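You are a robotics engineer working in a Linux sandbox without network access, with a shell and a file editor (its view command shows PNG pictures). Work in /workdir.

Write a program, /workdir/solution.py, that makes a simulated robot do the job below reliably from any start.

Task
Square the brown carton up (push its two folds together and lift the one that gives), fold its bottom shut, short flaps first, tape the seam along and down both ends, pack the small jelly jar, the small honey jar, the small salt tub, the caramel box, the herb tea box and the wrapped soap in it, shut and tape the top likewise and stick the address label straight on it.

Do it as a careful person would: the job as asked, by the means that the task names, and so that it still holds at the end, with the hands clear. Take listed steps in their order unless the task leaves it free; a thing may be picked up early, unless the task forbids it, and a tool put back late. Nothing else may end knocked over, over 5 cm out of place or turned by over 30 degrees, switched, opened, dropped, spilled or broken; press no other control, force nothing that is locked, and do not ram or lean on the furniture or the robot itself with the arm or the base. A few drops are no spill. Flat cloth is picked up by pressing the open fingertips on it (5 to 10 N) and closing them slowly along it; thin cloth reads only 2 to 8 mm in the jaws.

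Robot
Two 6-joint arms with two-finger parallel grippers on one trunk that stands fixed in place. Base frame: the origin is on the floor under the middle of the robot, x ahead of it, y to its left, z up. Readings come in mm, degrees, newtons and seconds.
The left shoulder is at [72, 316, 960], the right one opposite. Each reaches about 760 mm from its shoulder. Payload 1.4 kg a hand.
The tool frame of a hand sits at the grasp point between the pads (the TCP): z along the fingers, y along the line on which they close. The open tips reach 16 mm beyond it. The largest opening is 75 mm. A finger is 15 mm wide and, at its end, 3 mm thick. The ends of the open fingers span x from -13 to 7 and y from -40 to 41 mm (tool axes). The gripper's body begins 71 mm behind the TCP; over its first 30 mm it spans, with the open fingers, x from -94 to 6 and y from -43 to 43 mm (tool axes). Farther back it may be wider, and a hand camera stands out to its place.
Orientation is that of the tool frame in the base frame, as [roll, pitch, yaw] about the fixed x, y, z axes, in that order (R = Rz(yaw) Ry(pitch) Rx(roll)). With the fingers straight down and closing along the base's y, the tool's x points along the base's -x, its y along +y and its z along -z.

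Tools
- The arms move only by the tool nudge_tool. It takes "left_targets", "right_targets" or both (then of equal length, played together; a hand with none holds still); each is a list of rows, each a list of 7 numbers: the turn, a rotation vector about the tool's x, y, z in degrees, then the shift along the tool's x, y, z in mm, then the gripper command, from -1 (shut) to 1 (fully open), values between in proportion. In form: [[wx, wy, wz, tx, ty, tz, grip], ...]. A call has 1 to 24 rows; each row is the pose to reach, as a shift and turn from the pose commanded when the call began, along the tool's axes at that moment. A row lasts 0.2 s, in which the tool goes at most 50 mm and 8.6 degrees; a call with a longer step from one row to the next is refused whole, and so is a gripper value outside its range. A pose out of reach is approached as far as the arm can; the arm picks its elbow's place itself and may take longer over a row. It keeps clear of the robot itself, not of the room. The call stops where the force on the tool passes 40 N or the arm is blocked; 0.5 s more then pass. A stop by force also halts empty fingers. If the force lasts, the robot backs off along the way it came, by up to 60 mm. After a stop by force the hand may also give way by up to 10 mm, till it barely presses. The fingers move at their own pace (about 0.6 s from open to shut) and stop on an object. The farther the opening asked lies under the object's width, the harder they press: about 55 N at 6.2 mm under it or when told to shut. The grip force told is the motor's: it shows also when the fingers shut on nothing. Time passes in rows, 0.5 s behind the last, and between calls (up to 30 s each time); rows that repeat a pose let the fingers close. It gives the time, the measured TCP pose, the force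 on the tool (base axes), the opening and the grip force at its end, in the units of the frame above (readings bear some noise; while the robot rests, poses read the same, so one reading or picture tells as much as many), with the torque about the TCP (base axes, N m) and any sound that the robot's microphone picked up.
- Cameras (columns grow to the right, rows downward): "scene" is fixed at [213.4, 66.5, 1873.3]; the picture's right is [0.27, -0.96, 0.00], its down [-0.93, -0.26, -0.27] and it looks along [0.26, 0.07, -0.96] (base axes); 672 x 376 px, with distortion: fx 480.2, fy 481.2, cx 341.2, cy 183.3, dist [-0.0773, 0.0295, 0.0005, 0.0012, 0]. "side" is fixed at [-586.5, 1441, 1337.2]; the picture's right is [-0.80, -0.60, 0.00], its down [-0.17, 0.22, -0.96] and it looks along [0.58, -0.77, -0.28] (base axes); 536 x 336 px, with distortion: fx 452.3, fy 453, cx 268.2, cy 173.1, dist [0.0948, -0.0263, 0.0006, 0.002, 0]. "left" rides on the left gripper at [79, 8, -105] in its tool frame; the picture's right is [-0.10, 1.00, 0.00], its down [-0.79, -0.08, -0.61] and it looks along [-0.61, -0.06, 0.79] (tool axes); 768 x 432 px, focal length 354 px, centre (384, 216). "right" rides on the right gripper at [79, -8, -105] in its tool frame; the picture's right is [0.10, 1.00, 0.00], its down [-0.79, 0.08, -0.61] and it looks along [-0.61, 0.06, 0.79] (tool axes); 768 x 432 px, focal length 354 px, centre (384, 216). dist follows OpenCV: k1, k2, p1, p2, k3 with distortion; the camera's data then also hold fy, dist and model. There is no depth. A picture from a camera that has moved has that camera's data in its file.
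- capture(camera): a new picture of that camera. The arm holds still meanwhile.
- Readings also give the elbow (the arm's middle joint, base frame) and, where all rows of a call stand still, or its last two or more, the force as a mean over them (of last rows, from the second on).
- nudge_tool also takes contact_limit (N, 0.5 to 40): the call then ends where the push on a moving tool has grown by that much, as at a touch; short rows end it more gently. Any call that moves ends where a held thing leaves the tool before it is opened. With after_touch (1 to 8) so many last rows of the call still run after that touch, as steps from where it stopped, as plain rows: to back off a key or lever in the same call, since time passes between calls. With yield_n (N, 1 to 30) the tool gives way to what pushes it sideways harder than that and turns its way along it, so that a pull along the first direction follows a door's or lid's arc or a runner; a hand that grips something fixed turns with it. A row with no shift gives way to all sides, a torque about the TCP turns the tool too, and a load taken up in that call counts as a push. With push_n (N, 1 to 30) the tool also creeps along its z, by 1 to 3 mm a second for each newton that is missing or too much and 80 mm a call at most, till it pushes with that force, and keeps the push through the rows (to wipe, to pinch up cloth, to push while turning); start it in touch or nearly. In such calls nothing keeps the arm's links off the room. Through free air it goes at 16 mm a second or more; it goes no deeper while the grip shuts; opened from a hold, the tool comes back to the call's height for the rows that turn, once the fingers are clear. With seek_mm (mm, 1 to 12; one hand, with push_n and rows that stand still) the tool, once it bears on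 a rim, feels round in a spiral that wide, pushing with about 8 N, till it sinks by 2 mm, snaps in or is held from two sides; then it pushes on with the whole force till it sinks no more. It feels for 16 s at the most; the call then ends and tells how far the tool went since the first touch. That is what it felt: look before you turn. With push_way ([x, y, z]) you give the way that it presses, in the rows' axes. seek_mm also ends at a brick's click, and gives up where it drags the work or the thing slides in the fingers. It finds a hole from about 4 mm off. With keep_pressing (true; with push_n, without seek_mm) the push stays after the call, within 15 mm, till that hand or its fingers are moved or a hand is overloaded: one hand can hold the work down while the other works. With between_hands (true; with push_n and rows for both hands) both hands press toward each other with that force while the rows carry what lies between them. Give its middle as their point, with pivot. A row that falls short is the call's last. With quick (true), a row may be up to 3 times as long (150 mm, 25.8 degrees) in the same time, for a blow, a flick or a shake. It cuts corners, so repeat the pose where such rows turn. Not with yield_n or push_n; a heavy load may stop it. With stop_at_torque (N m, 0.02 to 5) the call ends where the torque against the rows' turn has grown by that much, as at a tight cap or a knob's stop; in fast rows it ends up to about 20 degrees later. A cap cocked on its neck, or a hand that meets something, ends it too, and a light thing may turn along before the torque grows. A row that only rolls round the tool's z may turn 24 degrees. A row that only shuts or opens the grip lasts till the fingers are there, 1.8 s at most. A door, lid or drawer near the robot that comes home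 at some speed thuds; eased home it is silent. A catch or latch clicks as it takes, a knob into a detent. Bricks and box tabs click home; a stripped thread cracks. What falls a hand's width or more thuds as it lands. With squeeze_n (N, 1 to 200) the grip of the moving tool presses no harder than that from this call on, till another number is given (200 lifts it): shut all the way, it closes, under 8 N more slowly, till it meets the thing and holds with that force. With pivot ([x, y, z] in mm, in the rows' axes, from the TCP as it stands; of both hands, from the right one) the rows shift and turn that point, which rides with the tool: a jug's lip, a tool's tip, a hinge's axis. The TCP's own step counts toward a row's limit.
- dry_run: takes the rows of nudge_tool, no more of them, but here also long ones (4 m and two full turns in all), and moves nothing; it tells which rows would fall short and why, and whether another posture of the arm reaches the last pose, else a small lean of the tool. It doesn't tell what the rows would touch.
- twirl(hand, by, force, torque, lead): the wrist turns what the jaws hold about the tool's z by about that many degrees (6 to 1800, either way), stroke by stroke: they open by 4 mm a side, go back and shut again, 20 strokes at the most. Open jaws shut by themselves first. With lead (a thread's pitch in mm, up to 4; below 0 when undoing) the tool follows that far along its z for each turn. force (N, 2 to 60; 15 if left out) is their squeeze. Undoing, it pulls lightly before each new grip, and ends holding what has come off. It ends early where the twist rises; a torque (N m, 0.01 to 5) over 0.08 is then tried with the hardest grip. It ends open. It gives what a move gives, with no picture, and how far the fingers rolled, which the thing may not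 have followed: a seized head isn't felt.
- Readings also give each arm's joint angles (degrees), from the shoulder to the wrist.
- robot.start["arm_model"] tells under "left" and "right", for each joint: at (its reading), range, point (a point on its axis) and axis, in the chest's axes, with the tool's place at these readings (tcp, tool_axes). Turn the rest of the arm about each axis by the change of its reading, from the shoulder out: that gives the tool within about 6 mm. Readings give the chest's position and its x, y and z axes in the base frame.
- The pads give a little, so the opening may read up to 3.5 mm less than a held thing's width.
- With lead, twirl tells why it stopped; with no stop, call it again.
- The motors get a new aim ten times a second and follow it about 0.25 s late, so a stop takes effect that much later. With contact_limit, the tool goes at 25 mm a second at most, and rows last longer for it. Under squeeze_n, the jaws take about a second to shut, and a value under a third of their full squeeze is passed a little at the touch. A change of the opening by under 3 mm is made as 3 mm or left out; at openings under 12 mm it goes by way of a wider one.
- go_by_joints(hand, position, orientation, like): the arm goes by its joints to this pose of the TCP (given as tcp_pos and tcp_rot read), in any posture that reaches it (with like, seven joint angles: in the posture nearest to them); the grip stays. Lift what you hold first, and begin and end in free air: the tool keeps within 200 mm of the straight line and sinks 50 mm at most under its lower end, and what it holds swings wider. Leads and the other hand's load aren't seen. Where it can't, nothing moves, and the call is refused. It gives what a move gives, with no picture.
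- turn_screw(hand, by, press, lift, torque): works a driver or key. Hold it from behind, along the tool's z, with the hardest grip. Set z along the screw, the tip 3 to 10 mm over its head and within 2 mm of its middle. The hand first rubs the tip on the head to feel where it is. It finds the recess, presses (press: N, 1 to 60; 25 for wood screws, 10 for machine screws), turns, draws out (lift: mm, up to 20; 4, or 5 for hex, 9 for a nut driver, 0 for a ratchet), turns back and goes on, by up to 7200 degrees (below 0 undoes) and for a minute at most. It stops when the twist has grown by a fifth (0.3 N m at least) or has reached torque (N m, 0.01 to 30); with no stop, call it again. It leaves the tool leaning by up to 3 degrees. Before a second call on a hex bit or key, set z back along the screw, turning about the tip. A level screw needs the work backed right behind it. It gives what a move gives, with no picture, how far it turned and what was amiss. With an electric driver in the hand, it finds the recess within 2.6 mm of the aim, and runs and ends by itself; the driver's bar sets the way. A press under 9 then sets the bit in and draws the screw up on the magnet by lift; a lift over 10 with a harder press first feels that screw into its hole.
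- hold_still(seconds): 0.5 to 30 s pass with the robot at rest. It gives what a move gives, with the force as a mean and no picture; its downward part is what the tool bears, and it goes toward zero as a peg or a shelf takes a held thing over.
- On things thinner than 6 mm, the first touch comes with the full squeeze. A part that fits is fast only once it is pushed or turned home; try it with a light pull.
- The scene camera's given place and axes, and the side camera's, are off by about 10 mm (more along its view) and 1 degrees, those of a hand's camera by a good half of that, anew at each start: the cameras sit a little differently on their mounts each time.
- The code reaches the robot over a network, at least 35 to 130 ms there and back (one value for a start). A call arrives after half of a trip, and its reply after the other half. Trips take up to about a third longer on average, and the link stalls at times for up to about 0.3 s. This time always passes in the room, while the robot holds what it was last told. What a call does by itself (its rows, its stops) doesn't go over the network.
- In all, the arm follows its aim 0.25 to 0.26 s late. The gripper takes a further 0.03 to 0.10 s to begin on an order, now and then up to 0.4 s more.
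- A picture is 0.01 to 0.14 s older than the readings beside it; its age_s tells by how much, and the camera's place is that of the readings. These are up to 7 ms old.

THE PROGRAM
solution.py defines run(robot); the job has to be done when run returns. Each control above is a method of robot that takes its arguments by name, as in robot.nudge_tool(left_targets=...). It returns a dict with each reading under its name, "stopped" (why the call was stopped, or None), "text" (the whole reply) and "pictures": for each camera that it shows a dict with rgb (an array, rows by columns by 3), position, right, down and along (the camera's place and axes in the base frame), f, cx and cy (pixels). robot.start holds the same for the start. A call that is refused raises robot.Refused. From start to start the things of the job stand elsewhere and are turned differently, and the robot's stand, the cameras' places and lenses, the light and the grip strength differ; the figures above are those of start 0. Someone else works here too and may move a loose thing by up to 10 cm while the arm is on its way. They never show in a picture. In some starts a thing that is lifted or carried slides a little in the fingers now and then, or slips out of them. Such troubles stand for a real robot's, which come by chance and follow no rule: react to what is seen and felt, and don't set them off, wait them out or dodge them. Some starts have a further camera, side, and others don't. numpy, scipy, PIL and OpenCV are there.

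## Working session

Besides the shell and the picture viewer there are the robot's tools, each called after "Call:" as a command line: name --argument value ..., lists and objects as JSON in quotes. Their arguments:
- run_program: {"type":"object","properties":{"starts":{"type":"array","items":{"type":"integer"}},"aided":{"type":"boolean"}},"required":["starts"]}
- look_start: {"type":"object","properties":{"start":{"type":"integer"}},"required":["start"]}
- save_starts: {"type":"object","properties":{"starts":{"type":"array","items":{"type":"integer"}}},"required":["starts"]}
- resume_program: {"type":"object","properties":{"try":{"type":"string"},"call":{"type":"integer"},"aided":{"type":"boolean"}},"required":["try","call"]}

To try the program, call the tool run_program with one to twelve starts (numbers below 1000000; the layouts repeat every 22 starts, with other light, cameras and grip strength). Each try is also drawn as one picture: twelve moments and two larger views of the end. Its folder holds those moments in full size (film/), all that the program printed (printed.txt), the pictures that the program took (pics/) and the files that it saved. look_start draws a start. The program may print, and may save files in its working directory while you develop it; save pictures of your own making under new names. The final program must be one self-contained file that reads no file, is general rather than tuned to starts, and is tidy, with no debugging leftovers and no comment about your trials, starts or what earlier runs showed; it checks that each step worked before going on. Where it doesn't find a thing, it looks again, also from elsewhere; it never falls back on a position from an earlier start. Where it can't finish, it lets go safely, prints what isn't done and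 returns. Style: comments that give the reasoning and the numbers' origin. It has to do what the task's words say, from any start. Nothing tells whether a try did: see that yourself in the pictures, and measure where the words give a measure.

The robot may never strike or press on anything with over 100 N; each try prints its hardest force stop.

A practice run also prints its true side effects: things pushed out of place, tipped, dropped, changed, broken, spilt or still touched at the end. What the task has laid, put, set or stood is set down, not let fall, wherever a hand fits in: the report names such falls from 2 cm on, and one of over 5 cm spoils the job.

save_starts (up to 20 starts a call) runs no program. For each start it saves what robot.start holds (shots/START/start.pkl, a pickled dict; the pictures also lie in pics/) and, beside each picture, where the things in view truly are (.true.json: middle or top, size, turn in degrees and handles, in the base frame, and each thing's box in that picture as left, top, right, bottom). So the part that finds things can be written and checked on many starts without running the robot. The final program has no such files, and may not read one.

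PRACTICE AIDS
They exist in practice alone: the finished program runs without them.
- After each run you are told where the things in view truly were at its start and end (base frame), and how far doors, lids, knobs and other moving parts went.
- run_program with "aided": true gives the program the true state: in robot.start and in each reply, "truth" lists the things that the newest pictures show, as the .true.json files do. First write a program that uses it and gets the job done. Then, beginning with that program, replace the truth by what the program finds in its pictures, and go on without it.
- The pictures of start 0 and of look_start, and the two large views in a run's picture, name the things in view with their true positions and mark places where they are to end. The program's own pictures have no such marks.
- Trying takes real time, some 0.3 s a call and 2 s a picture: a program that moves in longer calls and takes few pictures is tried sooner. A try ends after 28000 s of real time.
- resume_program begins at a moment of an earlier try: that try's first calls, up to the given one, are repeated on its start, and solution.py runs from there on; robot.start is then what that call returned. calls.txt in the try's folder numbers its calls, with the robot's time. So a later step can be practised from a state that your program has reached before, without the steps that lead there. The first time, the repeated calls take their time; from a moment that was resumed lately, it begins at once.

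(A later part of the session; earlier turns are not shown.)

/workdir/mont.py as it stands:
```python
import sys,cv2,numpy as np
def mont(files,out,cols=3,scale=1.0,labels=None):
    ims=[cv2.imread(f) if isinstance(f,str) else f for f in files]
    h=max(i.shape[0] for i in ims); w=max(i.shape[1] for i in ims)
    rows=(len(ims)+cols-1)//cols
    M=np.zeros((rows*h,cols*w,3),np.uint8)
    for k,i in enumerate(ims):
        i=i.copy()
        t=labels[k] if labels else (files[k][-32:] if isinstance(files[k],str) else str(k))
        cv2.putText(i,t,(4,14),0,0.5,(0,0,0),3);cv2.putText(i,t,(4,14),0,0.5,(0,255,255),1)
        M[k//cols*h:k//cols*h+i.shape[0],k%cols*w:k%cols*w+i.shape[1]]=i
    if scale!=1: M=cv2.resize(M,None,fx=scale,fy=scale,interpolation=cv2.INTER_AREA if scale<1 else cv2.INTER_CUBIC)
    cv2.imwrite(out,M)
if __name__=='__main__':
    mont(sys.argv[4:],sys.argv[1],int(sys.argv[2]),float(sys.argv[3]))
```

```bash
cd /workdir && cat dev/hooks.py && cat dev/lg.sh && ls runs 2>/dev/null | tail -5; ls
```

```text
# ---------------- dev hooks (never in the final file) ----------------
import pickle,glob,sys,time,os,json,traceback
np.set_printoptions(precision=1,suppress=True,linewidth=200)
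_log=open('log.txt','w',buffering=1) if os.path.basename(os.getcwd())[:3].isdigit() else sys.stdout
def LOG(*a): print(*a,file=_log)
DEV={'n':0,'truth':{},'tn':{},'pics':[]}
_call=Bot.call
def _c(self,name,**kw):
    r=_call(self,name,**kw); DEV['n']+=1
    if name=='capture':
        for t in r.get('truth',[]): DEV['truth'][t['name']]=t; DEV['tn'][t['name']]=DEV['n']
        DEV['pics'].append(dict(n=DEV['n'],cam=kw['camera'],pic={k:v for k,v in r['pictures'][kw['camera']].items() if k!='rgb'},r=dict({k:v for k,v in self.reading.items() if k not in('pictures','text','arm_model')},truth=r.get('truth',[])),
            arms={a.name:{k:(np.copy(getattr(a,k)) if k in('lag','error') else getattr(a,k)) for k in('lag','error','load','push','held')} for a in self.arms},scene_error=self.scene_error.copy(),stage=DEV.get('stage'),things=[(type(t).__name__,t.name,getattr(t,'state',None),None if t.x is None else np.copy(t.x)) for t in self.things]))
    if name=='go_by_joints': a=getattr(self,kw['hand']); LOG('      anchored',((a.joints()-a.goal)/STICTION).round(1),round(r['clock']))
    ex=[l for l in r['text'].split('\n') if any(w in l for w in('heard','leant','out of reach','slip','left the'))]
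    if r.get('stopped') or ex and (DEV.get('rolllog') or not ex[0].endswith('heard: rip')): LOG('   !',DEV['n'],r.get('stopped') or '',' '.join(ex).replace('out of reach, approached as far as the arm can','')[:150])
    return r
Bot.call=_c
def _who():
    f=sys._getframe(2); o=[]
    while f and len(o)<2:
        if f.f_code.co_name not in('move','move_both','creep','play','_p','<listcomp>','<dictcomp>','<lambda>'): o.append(f'{f.f_code.co_name}')
        f=f.f_back
    return '<'.join(o)
_play=Bot.play
QUIET=('guide','swing','pinch')
def _p(self,plans,**kw):
    clear={a:self.clearance(a,np.array([r[0] for r in pl]),(pl[-1][1]+1)*37.5,self.room+[b for t in self.things if t.x is not None and t.name in('instruction board','label') for b in t.blocks()],True).min() for a,pl in plans.items()}
    ok=_play(self,plans,**kw)
    if _who().startswith('go<'):
        for a in plans:
            d=(a.joints()-a.goal)/STICTION
            if abs(d).max()>2.5: LOG('      dq',d.round(1))
    if _who().split('<')[0] not in QUIET: LOG(f"#{DEV['n']} t{self.reading['clock']:.0f} {_who()}",*[f"| {a.name[0]} {a.at(TIP).round().astype(int)} e{(a.pose()[0]-a.aim[0]).round().astype(int)} f{a.felt(a.push[1] if a.push is not None else TIP).round(1)} g{a.gap:.0f}"+(f' CLEAR{clear[a]:.0f}' if clear[a]<5 else '') for a in plans])
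    elif DEV.get('rolllog',0):
        R=self.right; M=rot(Z,self.carton.x[2]); LOG('   r',DEV['n'],roller(self).round(),'e',((R.at(ROLLER_IN_HAND)-R.aim[0]-R.aim[1]@ROLLER_IN_HAND)@M).round(),'p',(R.pushing@M).round(),'L',((self.left.at(TIP)-self.carton.top)@M).round())
    return ok
Bot.play=_p
NAMES={'herb tea box':'herb tea box','jelly jar':'small jelly jar','salt tub':'small salt tub','caramel box':'caramel box','honey jar':'small honey jar','soap':'wrapped soap','label':'address label','tape gun':'red tape gun'}
def err(t,T):
    u=T.get(NAMES.get(t.name))
    if t.name=='flat carton' and 'brown carton' in T: u=T['brown carton']; return t.x-np.r_[(V(*u['centre'])+toward(u['yaw'])*75)[:2],u['yaw']]
    if u is None or t.x is None: return None
    if t.name=='tape gun': return np.r_[t.x[:2]-u['handles'][0][:2],wrap(t.x[2]-u['yaw'])]
    if t.name=='label': return np.r_[t.x[:2]-u['centre'][:2],wrap(t.x[2]-u['yaw']-90)]
    return np.r_[t.x[:2]-u['centre'][:2],0 if t.round else wrap(t.x[2]-u['yaw'],90 if 'tea' in t.name else 180)]
def ctruth(fresh=3):
    T={k:t for k,t in DEV['truth'].items() if DEV['tn'][k]>DEV['n']-fresh}; o=''
    for k in ('brown carton','brown carton inside'):
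        if k in T: t=T[k]; o+=f" {k[6:7]}{k[13:15]} {[int(v) for v in t.get('centre',t.get('top'))]} yaw {t.get('yaw')} tilt {t.get('tilt')};"
    for k,t in sorted(T.items(),key=lambda kt:kt[0].split()[::-1]):
        if 'now' in t: o+=' '+''.join(w[0] for w in k.split()[2:4])+f"={t['now']:.0f}"
    return o
def st(bot,cam='scene'): bot.call('capture',camera=cam); LOG('      TRUE',ctruth(1))
def save(bot,name):
    robot,bot.robot,r=bot.robot,None,bot.reading; bot.reading=None
    pickle.dump((DEV['n'],r['clock'],r['left_tcp_pos'],r['right_tcp_pos'],DEV['truth']),open(f'ck_{name}.key','wb'))
    arms=[{k:v for k,v in a.__dict__.items() if k!='bot'} for a in bot.arms]
    def flat(v):
        if isinstance(v,Thing): return ('THING',id(v),type(v).__name__,{k:(('FN',x.__name__) if callable(x) else x) for k,x in v.__dict__.items()})
        if isinstance(v,Arm): return ('ARM',v.name)
        return [flat(x) for x in v] if isinstance(v,list) else v
    pickle.dump((arms,{k:flat(v) for k,v in bot.__dict__.items() if k not in('left','right','arms','robot','reading')}),open(f'ck_{name}.pkl','wb'))
    bot.robot,bot.reading=robot,r; LOG(f'CKPT {name} call {DEV["n"]} t {r["clock"]:.0f}')
def load(bot,f):
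    arms,rest_=pickle.load(open(f,'rb')); made={}
    for a,d in zip(bot.arms,arms): a.__dict__.update(d)
    def un(v):
        if isinstance(v,tuple) and len(v) and isinstance(v[0],str):
            if v[0]=='FN': return globals()[v[1]]
            if v[0]=='ARM': return getattr(bot,v[1])
            if v[0]=='THING':
                if v[1] not in made: t=made[v[1]]=object.__new__(globals()[v[2]]); t.__dict__.update({k:un(x) for k,x in v[3].items()})
                return made[v[1]]
        return [un(x) for x in v] if isinstance(v,list) else v
    bot.__dict__.update({k:un(v) for k,v in rest_.items()})
    if not bot.greys: bot.greys={k:[V(95,90,86)] for k in('left','right','scene')}
def restore(bot):
    r=bot.reading
    if r['clock']<1: return None
    for f in sorted(sorted(glob.glob('/workdir/runs/*/ck_*.key'))[::-1],key=lambda f:round(abs(pickle.load(open(f,'rb'))[1]-r['clock']),1)):
        n,c,l,rr,T=pickle.load(open(f,'rb'))
        if abs(c-r['clock'])<1.5 and norm(V(*l)-r['left_tcp_pos'])<1 and norm(V(*rr)-r['right_tcp_pos'])<1:
            load(bot,f[:-3]+'pkl'); DEV['n']=n; DEV['truth']=T; DEV['tn']={k:-99 for k in T}; LOG('restored',f); return os.path.basename(f)[3:-4]
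    raise Exception('no checkpoint')
def stages(robot,steps):
    bot=Bot(robot); at=restore(bot)
    try:
        for name,f in steps:
            if at and name!=at: continue
            at=None; DEV['stage']=name; save(bot,name); f(bot)
        save(bot,'end'); print('DONE',round(bot.reading['clock']))
    except Exception as e:
        LOG('FAILED',DEV['stage'],traceback.format_exc()[-900:] if not isinstance(e,Failed) else e); print('FAILED',DEV['stage'],repr(e)[:200])
    pickle.dump(DEV['pics'],open('pics.pkl','wb'))
def report(bot):
    for t in bot.things:
        e=err(t,DEV['truth']); LOG('   ',t.name,None if t.x is None else t.x.round(),'err',e,round(t.support,2),t.found)

_follow=follow
def follow(bot,thing,*cams):
    t0=time.process_time(); d=_follow(bot,thing,*cams)
    LOG(f'    saw {thing.name} {thing.x.round()} moved {d:.0f} sup {thing.support:.2f}/{thing.found} sc {getattr(thing,'score',0):.2f} cpu {time.process_time()-t0:.1f} err',err(thing,DEV['truth']),ctruth(len(cams)) if isinstance(thing,Carton) else ''); return d
def s_survey(bot):
    survey(bot,look_round(bot)); report(bot); LOG('fence',bot.fence,'edge',bot.edge,bot.scene_error)
def gt(bot):
    bot.call('capture',camera='scene'); g=DEV['truth'].get('red tape gun'); c=bot.carton; _,a,n,_=c.placed(c.x); M=np.c_[a,n,Z]
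    LOG('      roller',((bot.right.at(ROLLER_IN_HAND)-c.top)@M).round(),'f',(bot.right.felt(ROLLER_IN_HAND)@M).round(),'gun',groller(g,c,M) if DEV['tn'].get('red tape gun')==DEV['n'] else '',ctruth(1).split('cin')[-1][:62])

def groller(g,c,M):
    h=V(*g['handles'][0]); d=unit(V(*g['centre'])-h); w=unit(np.cross(d@M*V(1,0,1)@M.T,Z)); w=M[:,1]*1.0
    u=rot(w,11)@d; v=rot(w,-90)@u
    return 'true',((h+235*u-33*v-c.top)@M).round().tolist(),g['tilt']

def tt(bot,step):
    if not DEV.get('turnlog'): return
    L,R=bot.arms; x=step[0]; M=rot(Z,x[2]); m=x*LEVEL+Z*step[1]
    bot.call('capture',camera='scene'); T=DEV['truth']; t=T.get('brown carton',{}); u=T.get('brown carton inside',{}); d=(V(*u['top'])-m)@M
    LOG(round(step[1]),[int(v) for v in step[2:5]],'L',((L.at(TIP)-m)@M).round(),(L.trim@M).round(1),'R',((R.at(DRIVE)-m)@M).round(),(R.trim@M).round(1),'wall',((V(*t['centre'])-m)@M).round(),'in',d.round(),round(np.degrees(np.arctan2(d[0],d[2]))))
#!/bin/bash
# newest log(s), shortened: lg.sh [run] [from-pattern]
r=${1:--}; [ "$r" = - ] && r=$(ls /workdir/runs | tail -1 | cut -c1-3)
for f in /workdir/runs/${r}*/log.txt; do echo "== $f"; sed -n "/${2:-.}/,\$p" $f | sed -E 's/\[ +/[/g; s/ +/ /g; s/\. / /g; s/\.\]/]/g; s/ sc 0.00//; s/ err None//; s/ cpu [0-9.]+//; s/ c \[[^;]*;//; s/ tilt None//; s/<[a-z_]+//' | cut -c1-200; done
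072_start1
073_start1
074_start1
075_start1
076_start1
build.py
chk.py
dev
mont.py
pics
runs
shots
solution.py
src
start0
v
```

```bash
cd /workdir && dev/lg.sh 076 && cat src/g_open.py
```

```text
== /workdir/runs/076_start1/log.txt
restored /workdir/runs/075_start1/ck_turn.key
CKPT turn call 300 t 418
#301 t420 go | l [523 79 847] e[0 -1 1] f[0.6 -0.7 -0.3] g62
#302 t424 go | r [411 -121 845] e[-1 -1 -1] f[1.1 1.3 -0.4] g62
 saw carton [463 -18 -31 87 87 87 88 93] moved 5 sup 0.58/230 sc 0.39 cin [462, -19, 891] yaw -29.0; bb=90 fb=90 lb=90 rb=90 bt=2 ft=0 bw=92
836 [0, 10] L [-3 88 -7] [0 0 0] R [-0 -90 -1] [0 0 0] wall [2 -78 9] in [-0 -2 54] 0
836 [0, -1] L [-1 80 -4] [0 0 0] R [-0 -81 -4] [0 0 0] wall [-1 -75 9] in [-3 2 54] -3
836 [0, 0, 3] L [-1 80 -5] [-0.1 0 0.5] R [-1 -81 -5] [-0.1 -0 0.5] wall [-2 -75 9] in [-2 2 54] -2
836 [0, 0, 10] L [-1 83 -5] [-0 0 1] R [1 -81 -3] [-0.2 -0 1 ] wall [-5 -73 13] in [-3 5 56] -3
852 [0, 0, 10] L [6 88 -0] [-0.1 0.1 1.5] R [2 -75 13] [-0.4 -0.1 1.4] wall [-8 -67 28] in [-0 14 66] 0
869 [6, 0, 10] L [2 85 -3] [-1 0.1 1.6] R [-0 -77 8] [-0.2 -0 0 ] wall [-6 -69 25] in [-0 10 64] 0
892 [18, 0, 10] L [-0 79 3] [-1.4 0.1 2 ] R [0 -84 -7] [0.2 0.1 -0.9] wall [2 -78 9] in [13 -4 57] 13
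892 [32, 0, 10] L [0 82 3] [-1.2 0.1 1.7] R [0 -81 -2] [-0.1 0 -0.1] wall [7 -74 12] in [39 1 45] 41
892 [46, 0, 10] L [-0 82 2] [-1.2 0.1 1.3] R [-1 -80 1] [-0.1 -0 0.1] wall [7 -73 16] in [40 3 45] 42
892 [60, 0, 10] L [-4 81 -3] [-1.1 0.1 1 ] R [2 -79 3] [-0 0 -0] wall [8 -73 19] in [40 6 44] 42
884 [74, 0, 10] L [-0 81 1] [-0.6 0.1 1.3] R [-2 -80 -0] [-0.2 0 -0.4] wall [9 -74 14] in [42 3 44] 43
863 [85, 0, 10] L [3 81 11] [-0.6 0.1 1.2] R [-1 -80 1] [-0 0 -0.4] wall [12 -74 24] in [45 2 54] 40
846 [90, 0, 10] L [3 83 10] [-0.7 0 0 ] R [5 -77 13] [0.1 0 -0.5] wall [20 -73 36] in [53 3 65] 39
831 [90, 0, 10] L [-5 82 -6] [-0.9 -0 -1 ] R [7 -77 18] [-0.5 0 -2.1] wall [23 -73 48] in [55 5 76] 36
831 [90, 0, 4] L [-5 76 -6] [-0.3 -0 -0.5] R [0 -84 -9] [-1.2 0 -4.3] wall [22 -79 10] in [55 5 76] 36
834 [90, 0] L [-5 78 -9] [0 0 0] R [-2 -85 -9] [0 0 0] wall [21 -79 -1] in [55 5 73] 37
834 [90, 22] L [-0 102 2] [0 0 0] R [-2 -102 -3] [0 0 0] wall [20 -79 -1] in [55 5 73] 37
834 [0, 25] L [1 105 1] [0 0 0] R [-1 -106 -2] [0 0 0] wall [20 -79 -1] in [55 5 73] 37
834 [0, 10] L [-1 88 -4] [0 0 0] R [-0 -89 1] [0 0 0] wall [20 -79 -1] in [55 5 73] 37
834 [0, -1] L [-0 80 -4] [0 0 0] R [0 -82 -2] [0 0 0] wall [28 -75 -1] in [55 5 73] 37
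834 [0, 0, 3] L [-1 81 -3] [-0.1 0 0.5] R [-0 -82 -4] [-0.1 -0 0.3] wall [32 -74 -1] in [55 5 73] 37
834 [0, 0, 10] L [0 82 -3] [0 0 0.8] R [0 -82 -4] [-0.2 -0 0.7] wall [26 -74 8] in [55 5 73] 37
849 [0, 0, 10] L [9 87 3] [-0.1 0.1 1.2] R [2 -78 7] [-0.4 -0.1 1.1] wall [31 -70 -9] in [55 5 58] 43
854 [6, 0, 10] L [3 85 -2] [-1.3 0.1 1 ] R [-1 -78 6] [-0.4 -0 0.4] wall [26 -71 -10] in [56 4 52] 47
865 [18, 0, 10] L [-2 84 -4] [-1.8 0.1 1.3] R [-0 -80 1] [-0.1 0 -0.2] wall [20 -72 -24] in [43 5 -61] 145
865 [32, 0, 10] L [-0 84 -1] [-1.6 0.1 1.6] R [-1 -79 2] [-0 0 -0.3] wall [14 -71 -27] in [27 6 -68] 158
865 [46, 0, 10] L [-3 81 -3] [-1.6 0.1 1.7] R [0 -80 -0] [0.1 0 -0.6] wall [7 -73 -30] in [11 4 -73] 171
865 [60, 0, 10] L [-0 82 -0] [-1.3 0.1 2 ] R [1 -80 0] [0 0 -0.5] wall [3 -73 -28] in [1 3 -72] 179
857 [74, 0, 10] L [-1 81 2] [-1.2 0.1 2 ] R [-0 -80 0] [-0 0 -0.6] wall [0 -73 -25] in [-6 4 -68] -175
825 [85, 0, 10] L [-0 81 3] [-1 0.1 1.7] R [2 -80 2] [0 0 -0.6] wall [3 -76 -21] in [-7 0 -67] -174
796 [90, 0, 10] L [1 82 6] [-0.9 0.1 1.3] R [3 -78 4] [-0.2 0.1 -0.8] wall [10 -73 -18] in [4 3 -64] 177
782 [90, 0, 10] L [-4 82 0] [-0.8 0 0.7] R [3 -77 12] [-0.6 0 -1.3] wall [11 -72 -10] in [6 5 -54] 173
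782 [90, 0, 4] L [-3 80 -1] [-0.2 -0 0.5] R [2 -79 5] [-0.9 0 -2.8] wall [10 -73 -10] in [5 3 -54] 174
784 [90, 0] L [-4 81 -4] [0 0 0] R [1 -79 1] [0 0 0] wall [10 -73 -12] in [5 3 -56] 175
784 [90, 22] L [-1 103 0] [0 0 0] R [-1 -101 -4] [0 0 0] wall [10 -73 -12] in [5 3 -56] 175
834 [90, 35] L [-1 115 -5] [0 0 0] R [0 -114 -3] [0 0 0] wall [10 -73 -62] in [5 3 -106] 177
#378 t476 go | l [306 232 986] e[-1 -1 -1] f[-0.5 0.5 0.6] g75
#379 t479 go | r [304 -234 986] e[-2 -1 0] f[-0.9 -0.8 2.8] g75
 saw carton [461 24 -26 93 3 3 5 -1] moved 7 sup 0.90/401 cin [461, 20, 728] yaw 153.0; rb=90 bt=1 ft=0 lt=0 rt=1 bw=92 rw=88
CKPT end call 382 t 479
# =====================================================================================
# Making room, squaring the carton up and standing it on its top flaps
# =====================================================================================
def fixtures(bot):
    return bot.obstacles(bot.carton, *bot.items)


def rim(half_length, half_width, z):
    u, w = np.linspace(-half_length, half_length, 9), np.linspace(-half_width, half_width, 7)
    return np.r_[grid(u, w[[0, -1]], [z]), grid(u[[0, -1]], w, [z])]


def flap_grip(carton, lean=35):
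    """Where and how the left hand holds the near short flap.

    It leans along the flap, so that it can do so lying and standing, and holds so far toward
    one corner that the fingers' flared roots stay clear of the long flap at the other.
    """
    middle, _, axes = carton.panels(carton.x)[1][1]
    run, reach, face = axes.T
    return middle + reach * 31 - run * 43, frame(-reach * cosd(lean) - run * sind(lean), face)


def choose_places(bot):
    """Where the flat carton is squared, where it stands for its bottom and where for its top.

    Standing, the seam has to run at about -33 degrees: then the gun reaches both ends and the left hand still
    fits beside it. Each place is the one near the best for the arms that the fixtures and the table's edge leave.
    """
    L, R, blocks = bot.left, bot.right, fixtures(bot)

    def rate(arm, poses, gap):
        merit = bot.rate(arm, V(*[p for p, _ in poses])[:, None], V(*[A for _, A in poses])[:, None], gap, blocks,
                         other=((), ()))
        return merit + 2 * np.minimum(merit - 20, 0)

    def room(xs, points, enough):
        gaps = V(*[distance(local(x, points), blocks[1:]).min() for x in xs])
        return np.minimum(gaps, enough) + 10 * np.minimum(gaps - 12, 0)

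    xs = grid(np.arange(420, 541, 15), np.arange(-125, 41, 15), (-114, -106, -98, -90, -82))
    merit = room(xs, np.r_[rim(185, 127, 10), rim(140, 90, 10)], 25) - 0.06 * norm((xs - V(470, -70, -94)) * V(1, 1, 3))
    merit -= np.maximum(0, bot.edge + 70 + 185 * abs(cosd(xs[:, 2])) - xs[:, 0])
    for arm, A, at, gap in ((L, tool(5, -35), (-205, 0, 25), 0), (R, tool(5), (205, 0, 25), 0),
                            (R, tool(25, -10), (10, 0, 142), 0), (R, tool(22, 35), (-70, 0, 125), 75)):
        merit += rate(arm, [(local(x, at + rot(Z, 90) @ A @ -TIP), rot(Z, x[2] + 90) @ A) for x in xs], gap)
    merit += rate(L, [flap_grip(Carton((*local(x, -65 * X)[:2], x[2], 82, 0, 0, 0, 0), 'lying')) for x in xs], 20)
    bot.flat_place, bot.places = xs[merit.argmax()], {}
    xs = grid(np.arange(420, 541, 10), np.arange(-70, 61, 10), (-29, -33, -37, -41))
    for state, x0 in (('on flaps', 455), ('upright', 455)):
        cartons = [Carton((*x, 90, 0, 0, 0, 0), state) for x in xs]
        merit = room(xs, rim(130, 82, 40), 45) - 0.08 * norm((xs - V(x0, -15, -33)) * V(1, 1, 6))
        merit += rate(L, [flap_grip(c) for c in cartons], 20) - 0.6 * np.maximum(0, bot.edge + 115 - xs[:, 0])
        for along, angle in ((END, 96), (-END, 38)):
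            merit += rate(R, [gun_hand(c, along, DOWN, angle) for c in cartons], 24)
        bot.places[state] = xs[merit.argmax()]


def drag_way(bot):
    """Poses of the sheet from where it lies to its place, bent round what stands in the way."""
    t, blocks = np.linspace(0, 1, 9)[:, None], fixtures(bot)[1:]
    straight = bot.carton.x + (bot.flat_place - bot.carton.x) * t

    def merit(bend):
        room = V(*[distance(local(x, rim(185, 127, 10)), blocks).min() for x in straight + 4 * t * (1 - t) * bend])
        return np.minimum(room, 15).sum() - 0.1 * norm(bend * V(1, 1, 3))

    return straight + 4 * t * (1 - t) * max(grid((-50, -25, 0, 25), (-40, 0, 40), (-10, 0, 10)), key=merit)


def work_zone(bot, way=()):
    """Where no goods may stand: the sheet's way, the hands at its folds, and the carton as it is swung round."""
    zone = [block(local(x, 0 * X), (190, 132, 99), rot(Z, x[2])) for x in way]
    zone.append(block(local(bot.flat_place, (-35, 0, 0)), (265, 135, 99), rot(Z, bot.flat_place[2])))
    zone.append(block(local(bot.flat_place, (-185, -200, 0)), (55, 100, 99), rot(Z, bot.flat_place[2])))
    return zone + [block(local(x, 0 * X), (125, 125, 99), rot(Z, turn)) for x in bot.places.values() for turn in (0, 30, 60)]


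def make_room(bot):
    zone = work_zone(bot, drag_way(bot))
    for _ in range(12):
        items = [item for item in bot.items if distance(item.p, zone) < 30]
        if not items:
            return
        set_aside(bot, easiest(bot, items), zone)


def drag(bot):
    """Slides the sheet to its place under two fingertips. They press with 5 N, which takes 1.6 N to drag."""
    sheet, spots = bot.carton, V((-85, -25, 12), (85, -25, 13))
    for _ in range(4):
        watch(bot, *bot.arms)
        follow(bot, sheet, None, *bot.arms)
        if norm((sheet.x - bot.flat_place) * V(1, 1, 3)) < 25:
            return
        make_room(bot)
        paths = V(*[local(x, spots) for x in drag_way(bot)]).swapaxes(0, 1)
        for arm, path in zip(bot.arms, paths):
            Rs = V(*[tool(ahead, 12 * arm.side, yaw=yaw * arm.side) for ahead in range(0, 50, 10) for yaw in (0, 20)])
            merit = bot.rate(arm, path[None] - (Rs @ TIP)[:, None], Rs[:, None], 0, fixtures(bot)) - 10 * Rs[:, 0, 2]
            bot.go(arm, path[0] + Z * 50, Rs[merit.argmax()], -1, point=TIP)
        if follow(bot, sheet, None, *bot.arms) > 25:
            continue
        bot.move_both(*[(path[0] + Z * 5,) for path in paths], point=TIP, step=20)
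        plans = {}
        for arm, path in zip(bot.arms, paths):
            pulls = [(b, None, None, 1.6 * (b - a) / max(norm(b - a), 2) - 5 * Z) for a, b in zip(path, path[1:])]
            plans[arm] = arm.plan([(path[0], None, None, -5 * Z)] + pulls + [(None, None, None, -5 * Z)], TIP, rows=2)
        bot.play(plans)
        bot.move_both(*[(path[-1] + Z * 70, None, None, 0 * X) for path in paths], point=TIP, rows=4)
    raise Failed('the flat carton could not be slid into reach')


CAP = V(-3, -10, 2)  # where a corner of the carton sits between the open fingers


def open_tube(bot):
    """Pushes the folds together and lifts the right one, which gives, up and over to the hinges' limit.

    The folds are round and only give when the left finger bears low on its fold and the right one high.
    The left finger is the stop; the right one pushes along the diagonal, ever less as the tube opens.
    """
    L, R, sheet = bot.left, bot.right, bot.carton
    for _ in range(3):
        a, yaw = toward(sheet.x[2]), sheet.x[2] + 90
        stop = sheet.p - a * 185
        bot.go(L, stop - a * 22 + Z * 50, tool(5, -35, yaw=yaw), -1, point=TIP)
        bot.go(R, stop + a * 392 + Z * 50, tool(5, yaw=yaw), -1, point=TIP)
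        if follow(bot, sheet, None, L, R) < 8:
            break
    a = toward(sheet.x[2])
    stop = sheet.p - a * 185

    def corner(angle):
        return stop + a * (LONG + SHORT * cosd(angle)) + Z * (CARD + SHORT * sind(angle))

    def push(angle, force, offset, left_axes=None, right_axes=None, point=TIP):
        diagonal = unit(stop - corner(angle)) * force
        bot.play({L: L.plan([(None, left_axes, None, -diagonal * LEVEL - Z)], TIP, rows=4),
                  R: R.plan([(corner(angle) + offset, right_axes, None, diagonal)], point, rows=4)})

    bot.move_both((stop - a * 15 + Z * 5,), (stop + a * 385 + Z * 2,), point=TIP, rows=3)
    bot.move_both((stop - a * 3 + Z * 5, None, None, 3 * a - 2 * Z),
                  (stop + a * 373 + Z * 2, None, None, -3 * a - Z), point=TIP, rows=3)
    bot.move_both((None, None, None, 12 * a - 3 * Z), (None, None, None, -12 * a - Z), point=TIP, rows=3)
    bot.move(R, stop + a * 373 + Z * 25, force=-12 * a, point=TIP, rows=3)
    for force in (17, 21, 25):
        bot.move_both((None, None, None, force * a - 3 * Z), (None, None, None, -force * a), point=TIP, rows=2)
    for angle, force in ((13, 18), (22, 14), (32, 12), (45, 9), (60, 7), (75, 5), (90, 4), (100, 3)):
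        push(angle, force, 4 * a - 10 * Z, tool(5, -max(35, angle - 62), yaw=yaw), tool(5 + angle / 5, -angle / 10, yaw=yaw))
        st(bot)
    # The card springs back to about 50 degrees. From there the open fingers cap the corner and press it right over.
    bot.play({R: R.plan([(corner(angle) + 4 * a - 10 * Z, None, None, 0 * X) for angle in (85, 70, 55, 40)]
                        + [(corner(40) + 30 * a + 40 * Z,)], TIP, step=15)})
    st(bot)
    bot.move(R, corner(48) + 30 * a + 40 * Z, tool(15, 35, yaw=yaw), 1, point=CAP)
    bot.move(R, corner(48) + 4 * a + 4 * Z, point=CAP, step=15)
    for angle, force in ((60, 5), (75, 4), (90, 3)):
        push(angle, force, 4 * a + 4 * Z, point=CAP)
    bot.play({L: L.plan([(None, None, None, a - Z)], TIP, rows=4),
              R: R.plan([(corner(105) + 4 * a + 4 * Z, None, None, -a - 7 * Z)], CAP, rows=4)})
    clear = stop - a * 90 + Z * 130
    bot.move(L, clear, L.reaching(tool(5, -30, yaw=yaw), clear, point=TIP), force=0 * X, point=TIP)
    bot.play({R: R.plan([(corner(angle) + 4 * a + 4 * Z, tool(22, 35, yaw=yaw), None, -8 * Z) for angle in (120, 135)],
                        CAP, step=10)})
    st(bot)
    bot.call('hold_still', seconds=15)  # the creases take a set with time
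    bot.play({R: R.plan([(corner(angle) + 4 * a + 4 * Z, None, None, 0 * X) for angle in (120, 105, 90)]
                        + [(corner(85) + 50 * a + 60 * Z,)], CAP, step=10)})
    tube = Carton((*(stop + a * (LONG / 2 + 12))[:2], sheet.x[2], 80, 0, 0, 0, 0), 'lying')
    bot.things[0] = bot.carton = tube
    watch(bot, L, R)
    follow(bot, tube, None, L, R)


def stand(bot, state):
    """The left hand takes the left short flap and swings the carton up on its other end, at the work place."""
    L, carton = bot.left, bot.carton
    for _ in range(4):
        grip, R = flap_grip(carton)
        bot.go(L, grip + carton.placed(carton.x)[3] * 45 + Z * 130, rot(R[:, 1], 15) @ R, 0.2)
        if follow(bot, carton, None, L, bot.right) < 12:
            break
    middle, a, n, w = carton.placed(carton.x)
    grip, R = flap_grip(carton)
    bot.move(L, grip + w * 42 + Z * 12, rot(R[:, 1], 8) @ R)
    bot.move(L, grip, R, step=12)
    bot.play({L: L.plan([(None, None, -1)])}, squeeze_n=200)
    if not 1 < L.gap < 8:
        raise Failed('the flap was missed')
    L.load = 1.2, R.T @ (middle - grip)
    goal = Carton(np.r_[bot.places[state], carton.x[3:]], state)
    turn, ways = rotvec(flap_grip(goal)[1] @ R.T), []
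    end = goal.placed(goal.x)[0]
    for t in np.linspace(0, 1, 6):
        T = rv(turn * t)
        p = (middle + (end - middle) * t) * LEVEL + Z * (TABLE + 25 - 15 * t + abs(T[2] @ np.c_[a, n, w]) @ V(112, 77, 127))
        ways.append((p + T @ (grip - middle), T @ R))
    bot.play({L: L.plan(ways, step=25, turn=5)})
    L.load = None
    bot.move(L, end + T @ (grip - middle) - Z * 3, step=8)
    bot.move(L, *L.pose())  # wherever it has come down, the hand neither carries nor presses it
    bot.things[0] = bot.carton = goal
```

```bash
cd /workdir && ls runs/076_start1/pics | head -50; cat dev/vw.py; cat dev/off.py
```

```text
345_right.json
345_right.png
348_scene.json
348_scene.png
349_left.json
349_left.png
350_right.json
350_right.png
352_scene.json
352_scene.png
354_scene.json
354_scene.png
356_scene.json
356_scene.png
358_scene.json
358_scene.png
360_scene.json
360_scene.png
362_scene.json
362_scene.png
364_scene.json
364_scene.png
366_scene.json
366_scene.png
368_scene.json
368_scene.png
370_scene.json
370_scene.png
372_scene.json
372_scene.png
374_scene.json
374_scene.png
376_scene.json
376_scene.png
378_scene.json
378_scene.png
380_scene.json
380_scene.png
382_scene.json
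382_scene.png
384_scene.json
384_scene.png
386_scene.json
386_scene.png
388_scene.json
388_scene.png
390_scene.json
390_scene.png
392_scene.json
392_scene.png
import sys,glob,os,cv2
sys.path.insert(0,'/workdir')
from mont import mont
# usage: vw.py cols scale RUN[:start,start]|- patterns...   hand pictures are turned upright
cols=int(sys.argv[1]); sc=float(sys.argv[2]); run,_,st=sys.argv[3].partition(':')
if run=='-': run=max(int(os.path.basename(f).split('_')[0]) for f in glob.glob('/workdir/runs/*'))
runs=[f'/workdir/runs/{int(run):03d}_start{s}' for s in st.split(',')] if st else sorted(glob.glob('/workdir/runs/%03d_*'%int(run)))
fs=[]
for r in runs:
    for p in sys.argv[4:] or ['pics/*']:
        p,_,sl=p.partition('@'); g=[f for f in sorted(glob.glob(r+'/'+p)) if f.endswith(('png','jpg'))]
        fs+=eval(f'g[{sl}]') if sl else g
if not sys.argv[4:]: fs=[f for f in fs if '/000_' not in f]
ims=[]
for f in fs:
    i=cv2.imread(f)
    if f.endswith(('left.png','right.png')): i=i[::-1,::-1].copy()
    ims.append(i)
mont(ims,'/workdir/v/a.png',cols,sc,[f.split('_start')[1].split('/')[0]+':'+os.path.basename(f)[:-4] for f in fs]); print(len(fs))
"""offline harness"""
import glob,pickle,sys,os,time,json
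exec('\n'.join(open(f).read() for f in sorted(glob.glob('/workdir/src/*.py'))+['/workdir/dev/hooks.py']))
sys.path.insert(0,'/workdir'); from mont import mont
class Fake: pass
def blank():
    r=Fake(); r.start=pickle.load(open('/workdir/shots/17/start.pkl','rb')); return Bot(r)
def folder(run,s): return f'/workdir/runs/{int(run):03d}_start{s}'
def state(run,s,ck):
    b=blank(); load(b,f'{folder(run,s)}/ck_{ck}.pkl'); return b
def pictures(run,s,pick=lambda L:True,raw=False,b=None):
    """views as the program had them; raw: without calibration"""
    d=folder(run,s); b=b or blank(); views=[]; T={}
    Ls=pickle.load(open(d+'/pics.pkl','rb')); files=sorted(glob.glob(d+'/pics/*.png'))[-len(Ls):]
    for L,file in zip(Ls,files):
        assert L['cam'] in file
        if not pick(L): continue
        b.reading=L['r']
        for a in b.arms:
            a.__dict__.update({k:v for k,v in L['arms'][a.name].items() if k!='error'})
            if not raw: a.error[:]=L['arms'][a.name]['error']; a.recalibrate()
        if not raw: b.scene_error[:]=L['scene_error']
        v=View(dict(L['pic'],rgb=cv2.imread(file)[:,:,::-1].copy()),b,getattr(b,L['cam'],None)); v.L=L; views.append(v)
        T.update({t['name']:t for t in L['r'].get('truth',[])})
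    return b,views,T
def draw(v,things,others=()):
    im=np.clip(v.rgb*120,0,255).astype(np.uint8)[:,:,::-1].copy(); im[v.hidden>0]=im[v.hidden>0]//2+V(60,0,0).astype(np.uint8)
    for t in things:
        if t.x is None: continue
        rows,h=outline(v,t,others)
        if len(rows):
            o,d=find_edges(v.map(t.colour),h,rows,3)
            for r,o,d in zip(rows,o,d): cv2.circle(im,tuple(np.rint(r[3:5]).astype(int).tolist()),1,(0,255,0) if d>.2 and abs(o)<2 else (0,0,255),-1)
    return im[::-1,::-1].copy() if v.arm else im
class Sim:
    """ideal stand-in: arms go where told; for catching bugs and clearances"""
    def __init__(s,b): s.b=b; s.t=0
    def reading(s):
        r=dict(s.b.reading); r.update(clock=s.t,stopped=None,text='')
        for a in s.b.arms:
            p,R,_=forward(a.side,a.goal); r[a.name+'_tcp_pos']=p; r[a.name+'_tcp_rot']=Rotation.from_matrix(R).as_euler('xyz',degrees=True)
            g=(a.grip+1)*37.5; r[a.name+'_finger_gap']=g if g>1 else s.width(a)
        return r
    def width(s,a):
        p,R=a.aim
        if a.held is not None and len(a.held)==1: return s.w
        if a.side==1 and (a.held is not None or norm(s.b.gun.p-p)<70): return 23
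        for t in s.b.items:
            if norm(t.p+Z*45-p)<35: s.w=width_in(t,R)-1; return s.w
        return 3 if DEV.get('flap',1) else 0
    def nudge_tool(s,**k): s.t+=.5+.2*len(k.get('left_targets') or k['right_targets']); return s.reading()
    def go_by_joints(s,**k): return s.reading()
    def hold_still(s,seconds): s.t+=seconds; return s.reading()
def dry(b,*fs,verbose=0):
    global follow,st,gt,LOG
    b.robot=Sim(b); b.reading=b.robot.reading(); st=gt=lambda *a:None
    def follow(bot,t,*c):
        if isinstance(t,Sheet) and DEV.get('dragged'): t.x=bot.flat_place.copy()
        return 0
    out=[]; mins={}
    def play(self,plans,**kw):
        n=max(map(len,plans.values())); Q={a:np.array([r[0] for r in pl+pl[-1:]*(n-len(pl))]) for a,pl in plans.items()}
        for a,pl in plans.items():
            q=Q[a]; M=np.minimum(q-Q_LO,Q_HI-q); M[:,2]=np.minimum(M[:,2],q[:,2]-FORE_BEND-20); m=M.min(); j=M.min(0).argmin()+1
            mid,rad=a.balls(q,(pl[-1][1]+1)*37.5); o=self.other(a); om,orad=o.balls(Q.get(o,o.goal[None]))
            D={'table':mid[...,2]-TABLE,'mount':block_distance(mid,self.room[0]),'fence':block_distance(mid,self.room[1]),'arm':(norm(mid[:,:,None]-om[:,None])-orad).min(-1)}
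            for t in self.things:
                if t is self.carton and not DEV.get('carton') or t is self.gun and norm(t.p-a.aim[0])<190 or isinstance(t,Item) and norm(t.p-a.aim[0])<170 and abs(a.aim[1][2,1])<.05 and (a.grip>-1 or a.held is not None): continue
                D[t.name[:5]]=distance(mid,t.blocks())
            c=(99,'')
            for k,d in D.items():
                d=d-rad; d[:,FINGER_ENDS]=99
                if k=='table' and a.held is not None: d[:,HAND_BALLS:HAND_BALLS+len(a.held)]=99
                c=min(c,(d.min(),f'{k}{d.min(0).argmin()}'))
            who=_who(); k=who.split('<')[-1] if who.startswith(('go<','lift<')) else who.split('<')[0]; k=k+a.name[0].upper()
            e=mins.get(k,((99,0),(99,''))); mins[k]=min(e[0],(m,j)),min(e[1],c)
            if who.startswith('drag') and len(pl)>15: DEV['dragged']=1
        return _p(self,plans,**kw)
    Bot.play=play; LOG=print if verbose else (lambda *a:None); DEV['dragged']=0
    try:
        for f in fs: f(b)
    except Failed as e: print('FAILED',e)
    print(f't{b.robot.t:.0f}',' '.join(f'{k}:'+f'J{j}={m:.0f} '*int(m<4)+f'{w}={c:.0f}'*int(c<3) for k,((m,j),(c,w)) in mins.items() if m<4 or c<3))
```

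```bash
cd /workdir && python3 - <<'E'
import cv2,glob,numpy as np
fs=sorted(glob.glob('runs/076_start1/pics/*_scene.png'))
fs=[f for f in fs if 360<=int(f.split('/')[-1][:3])<=378][:10]
ims=[cv2.resize(cv2.imread(f)[110:290,270:470],None,fx=1.9,fy=1.9,interpolation=cv2.INTER_CUBIC) for f in fs]
for i,f in zip(ims,fs): cv2.putText(i,f[-13:-10],(5,20),0,.6,(0,0,255),2)
cv2.imwrite('v/a.png',np.vstack([np.hstack(ims[:5]),np.hstack(ims[5:10])]))
E
```

```text
(no output)
```

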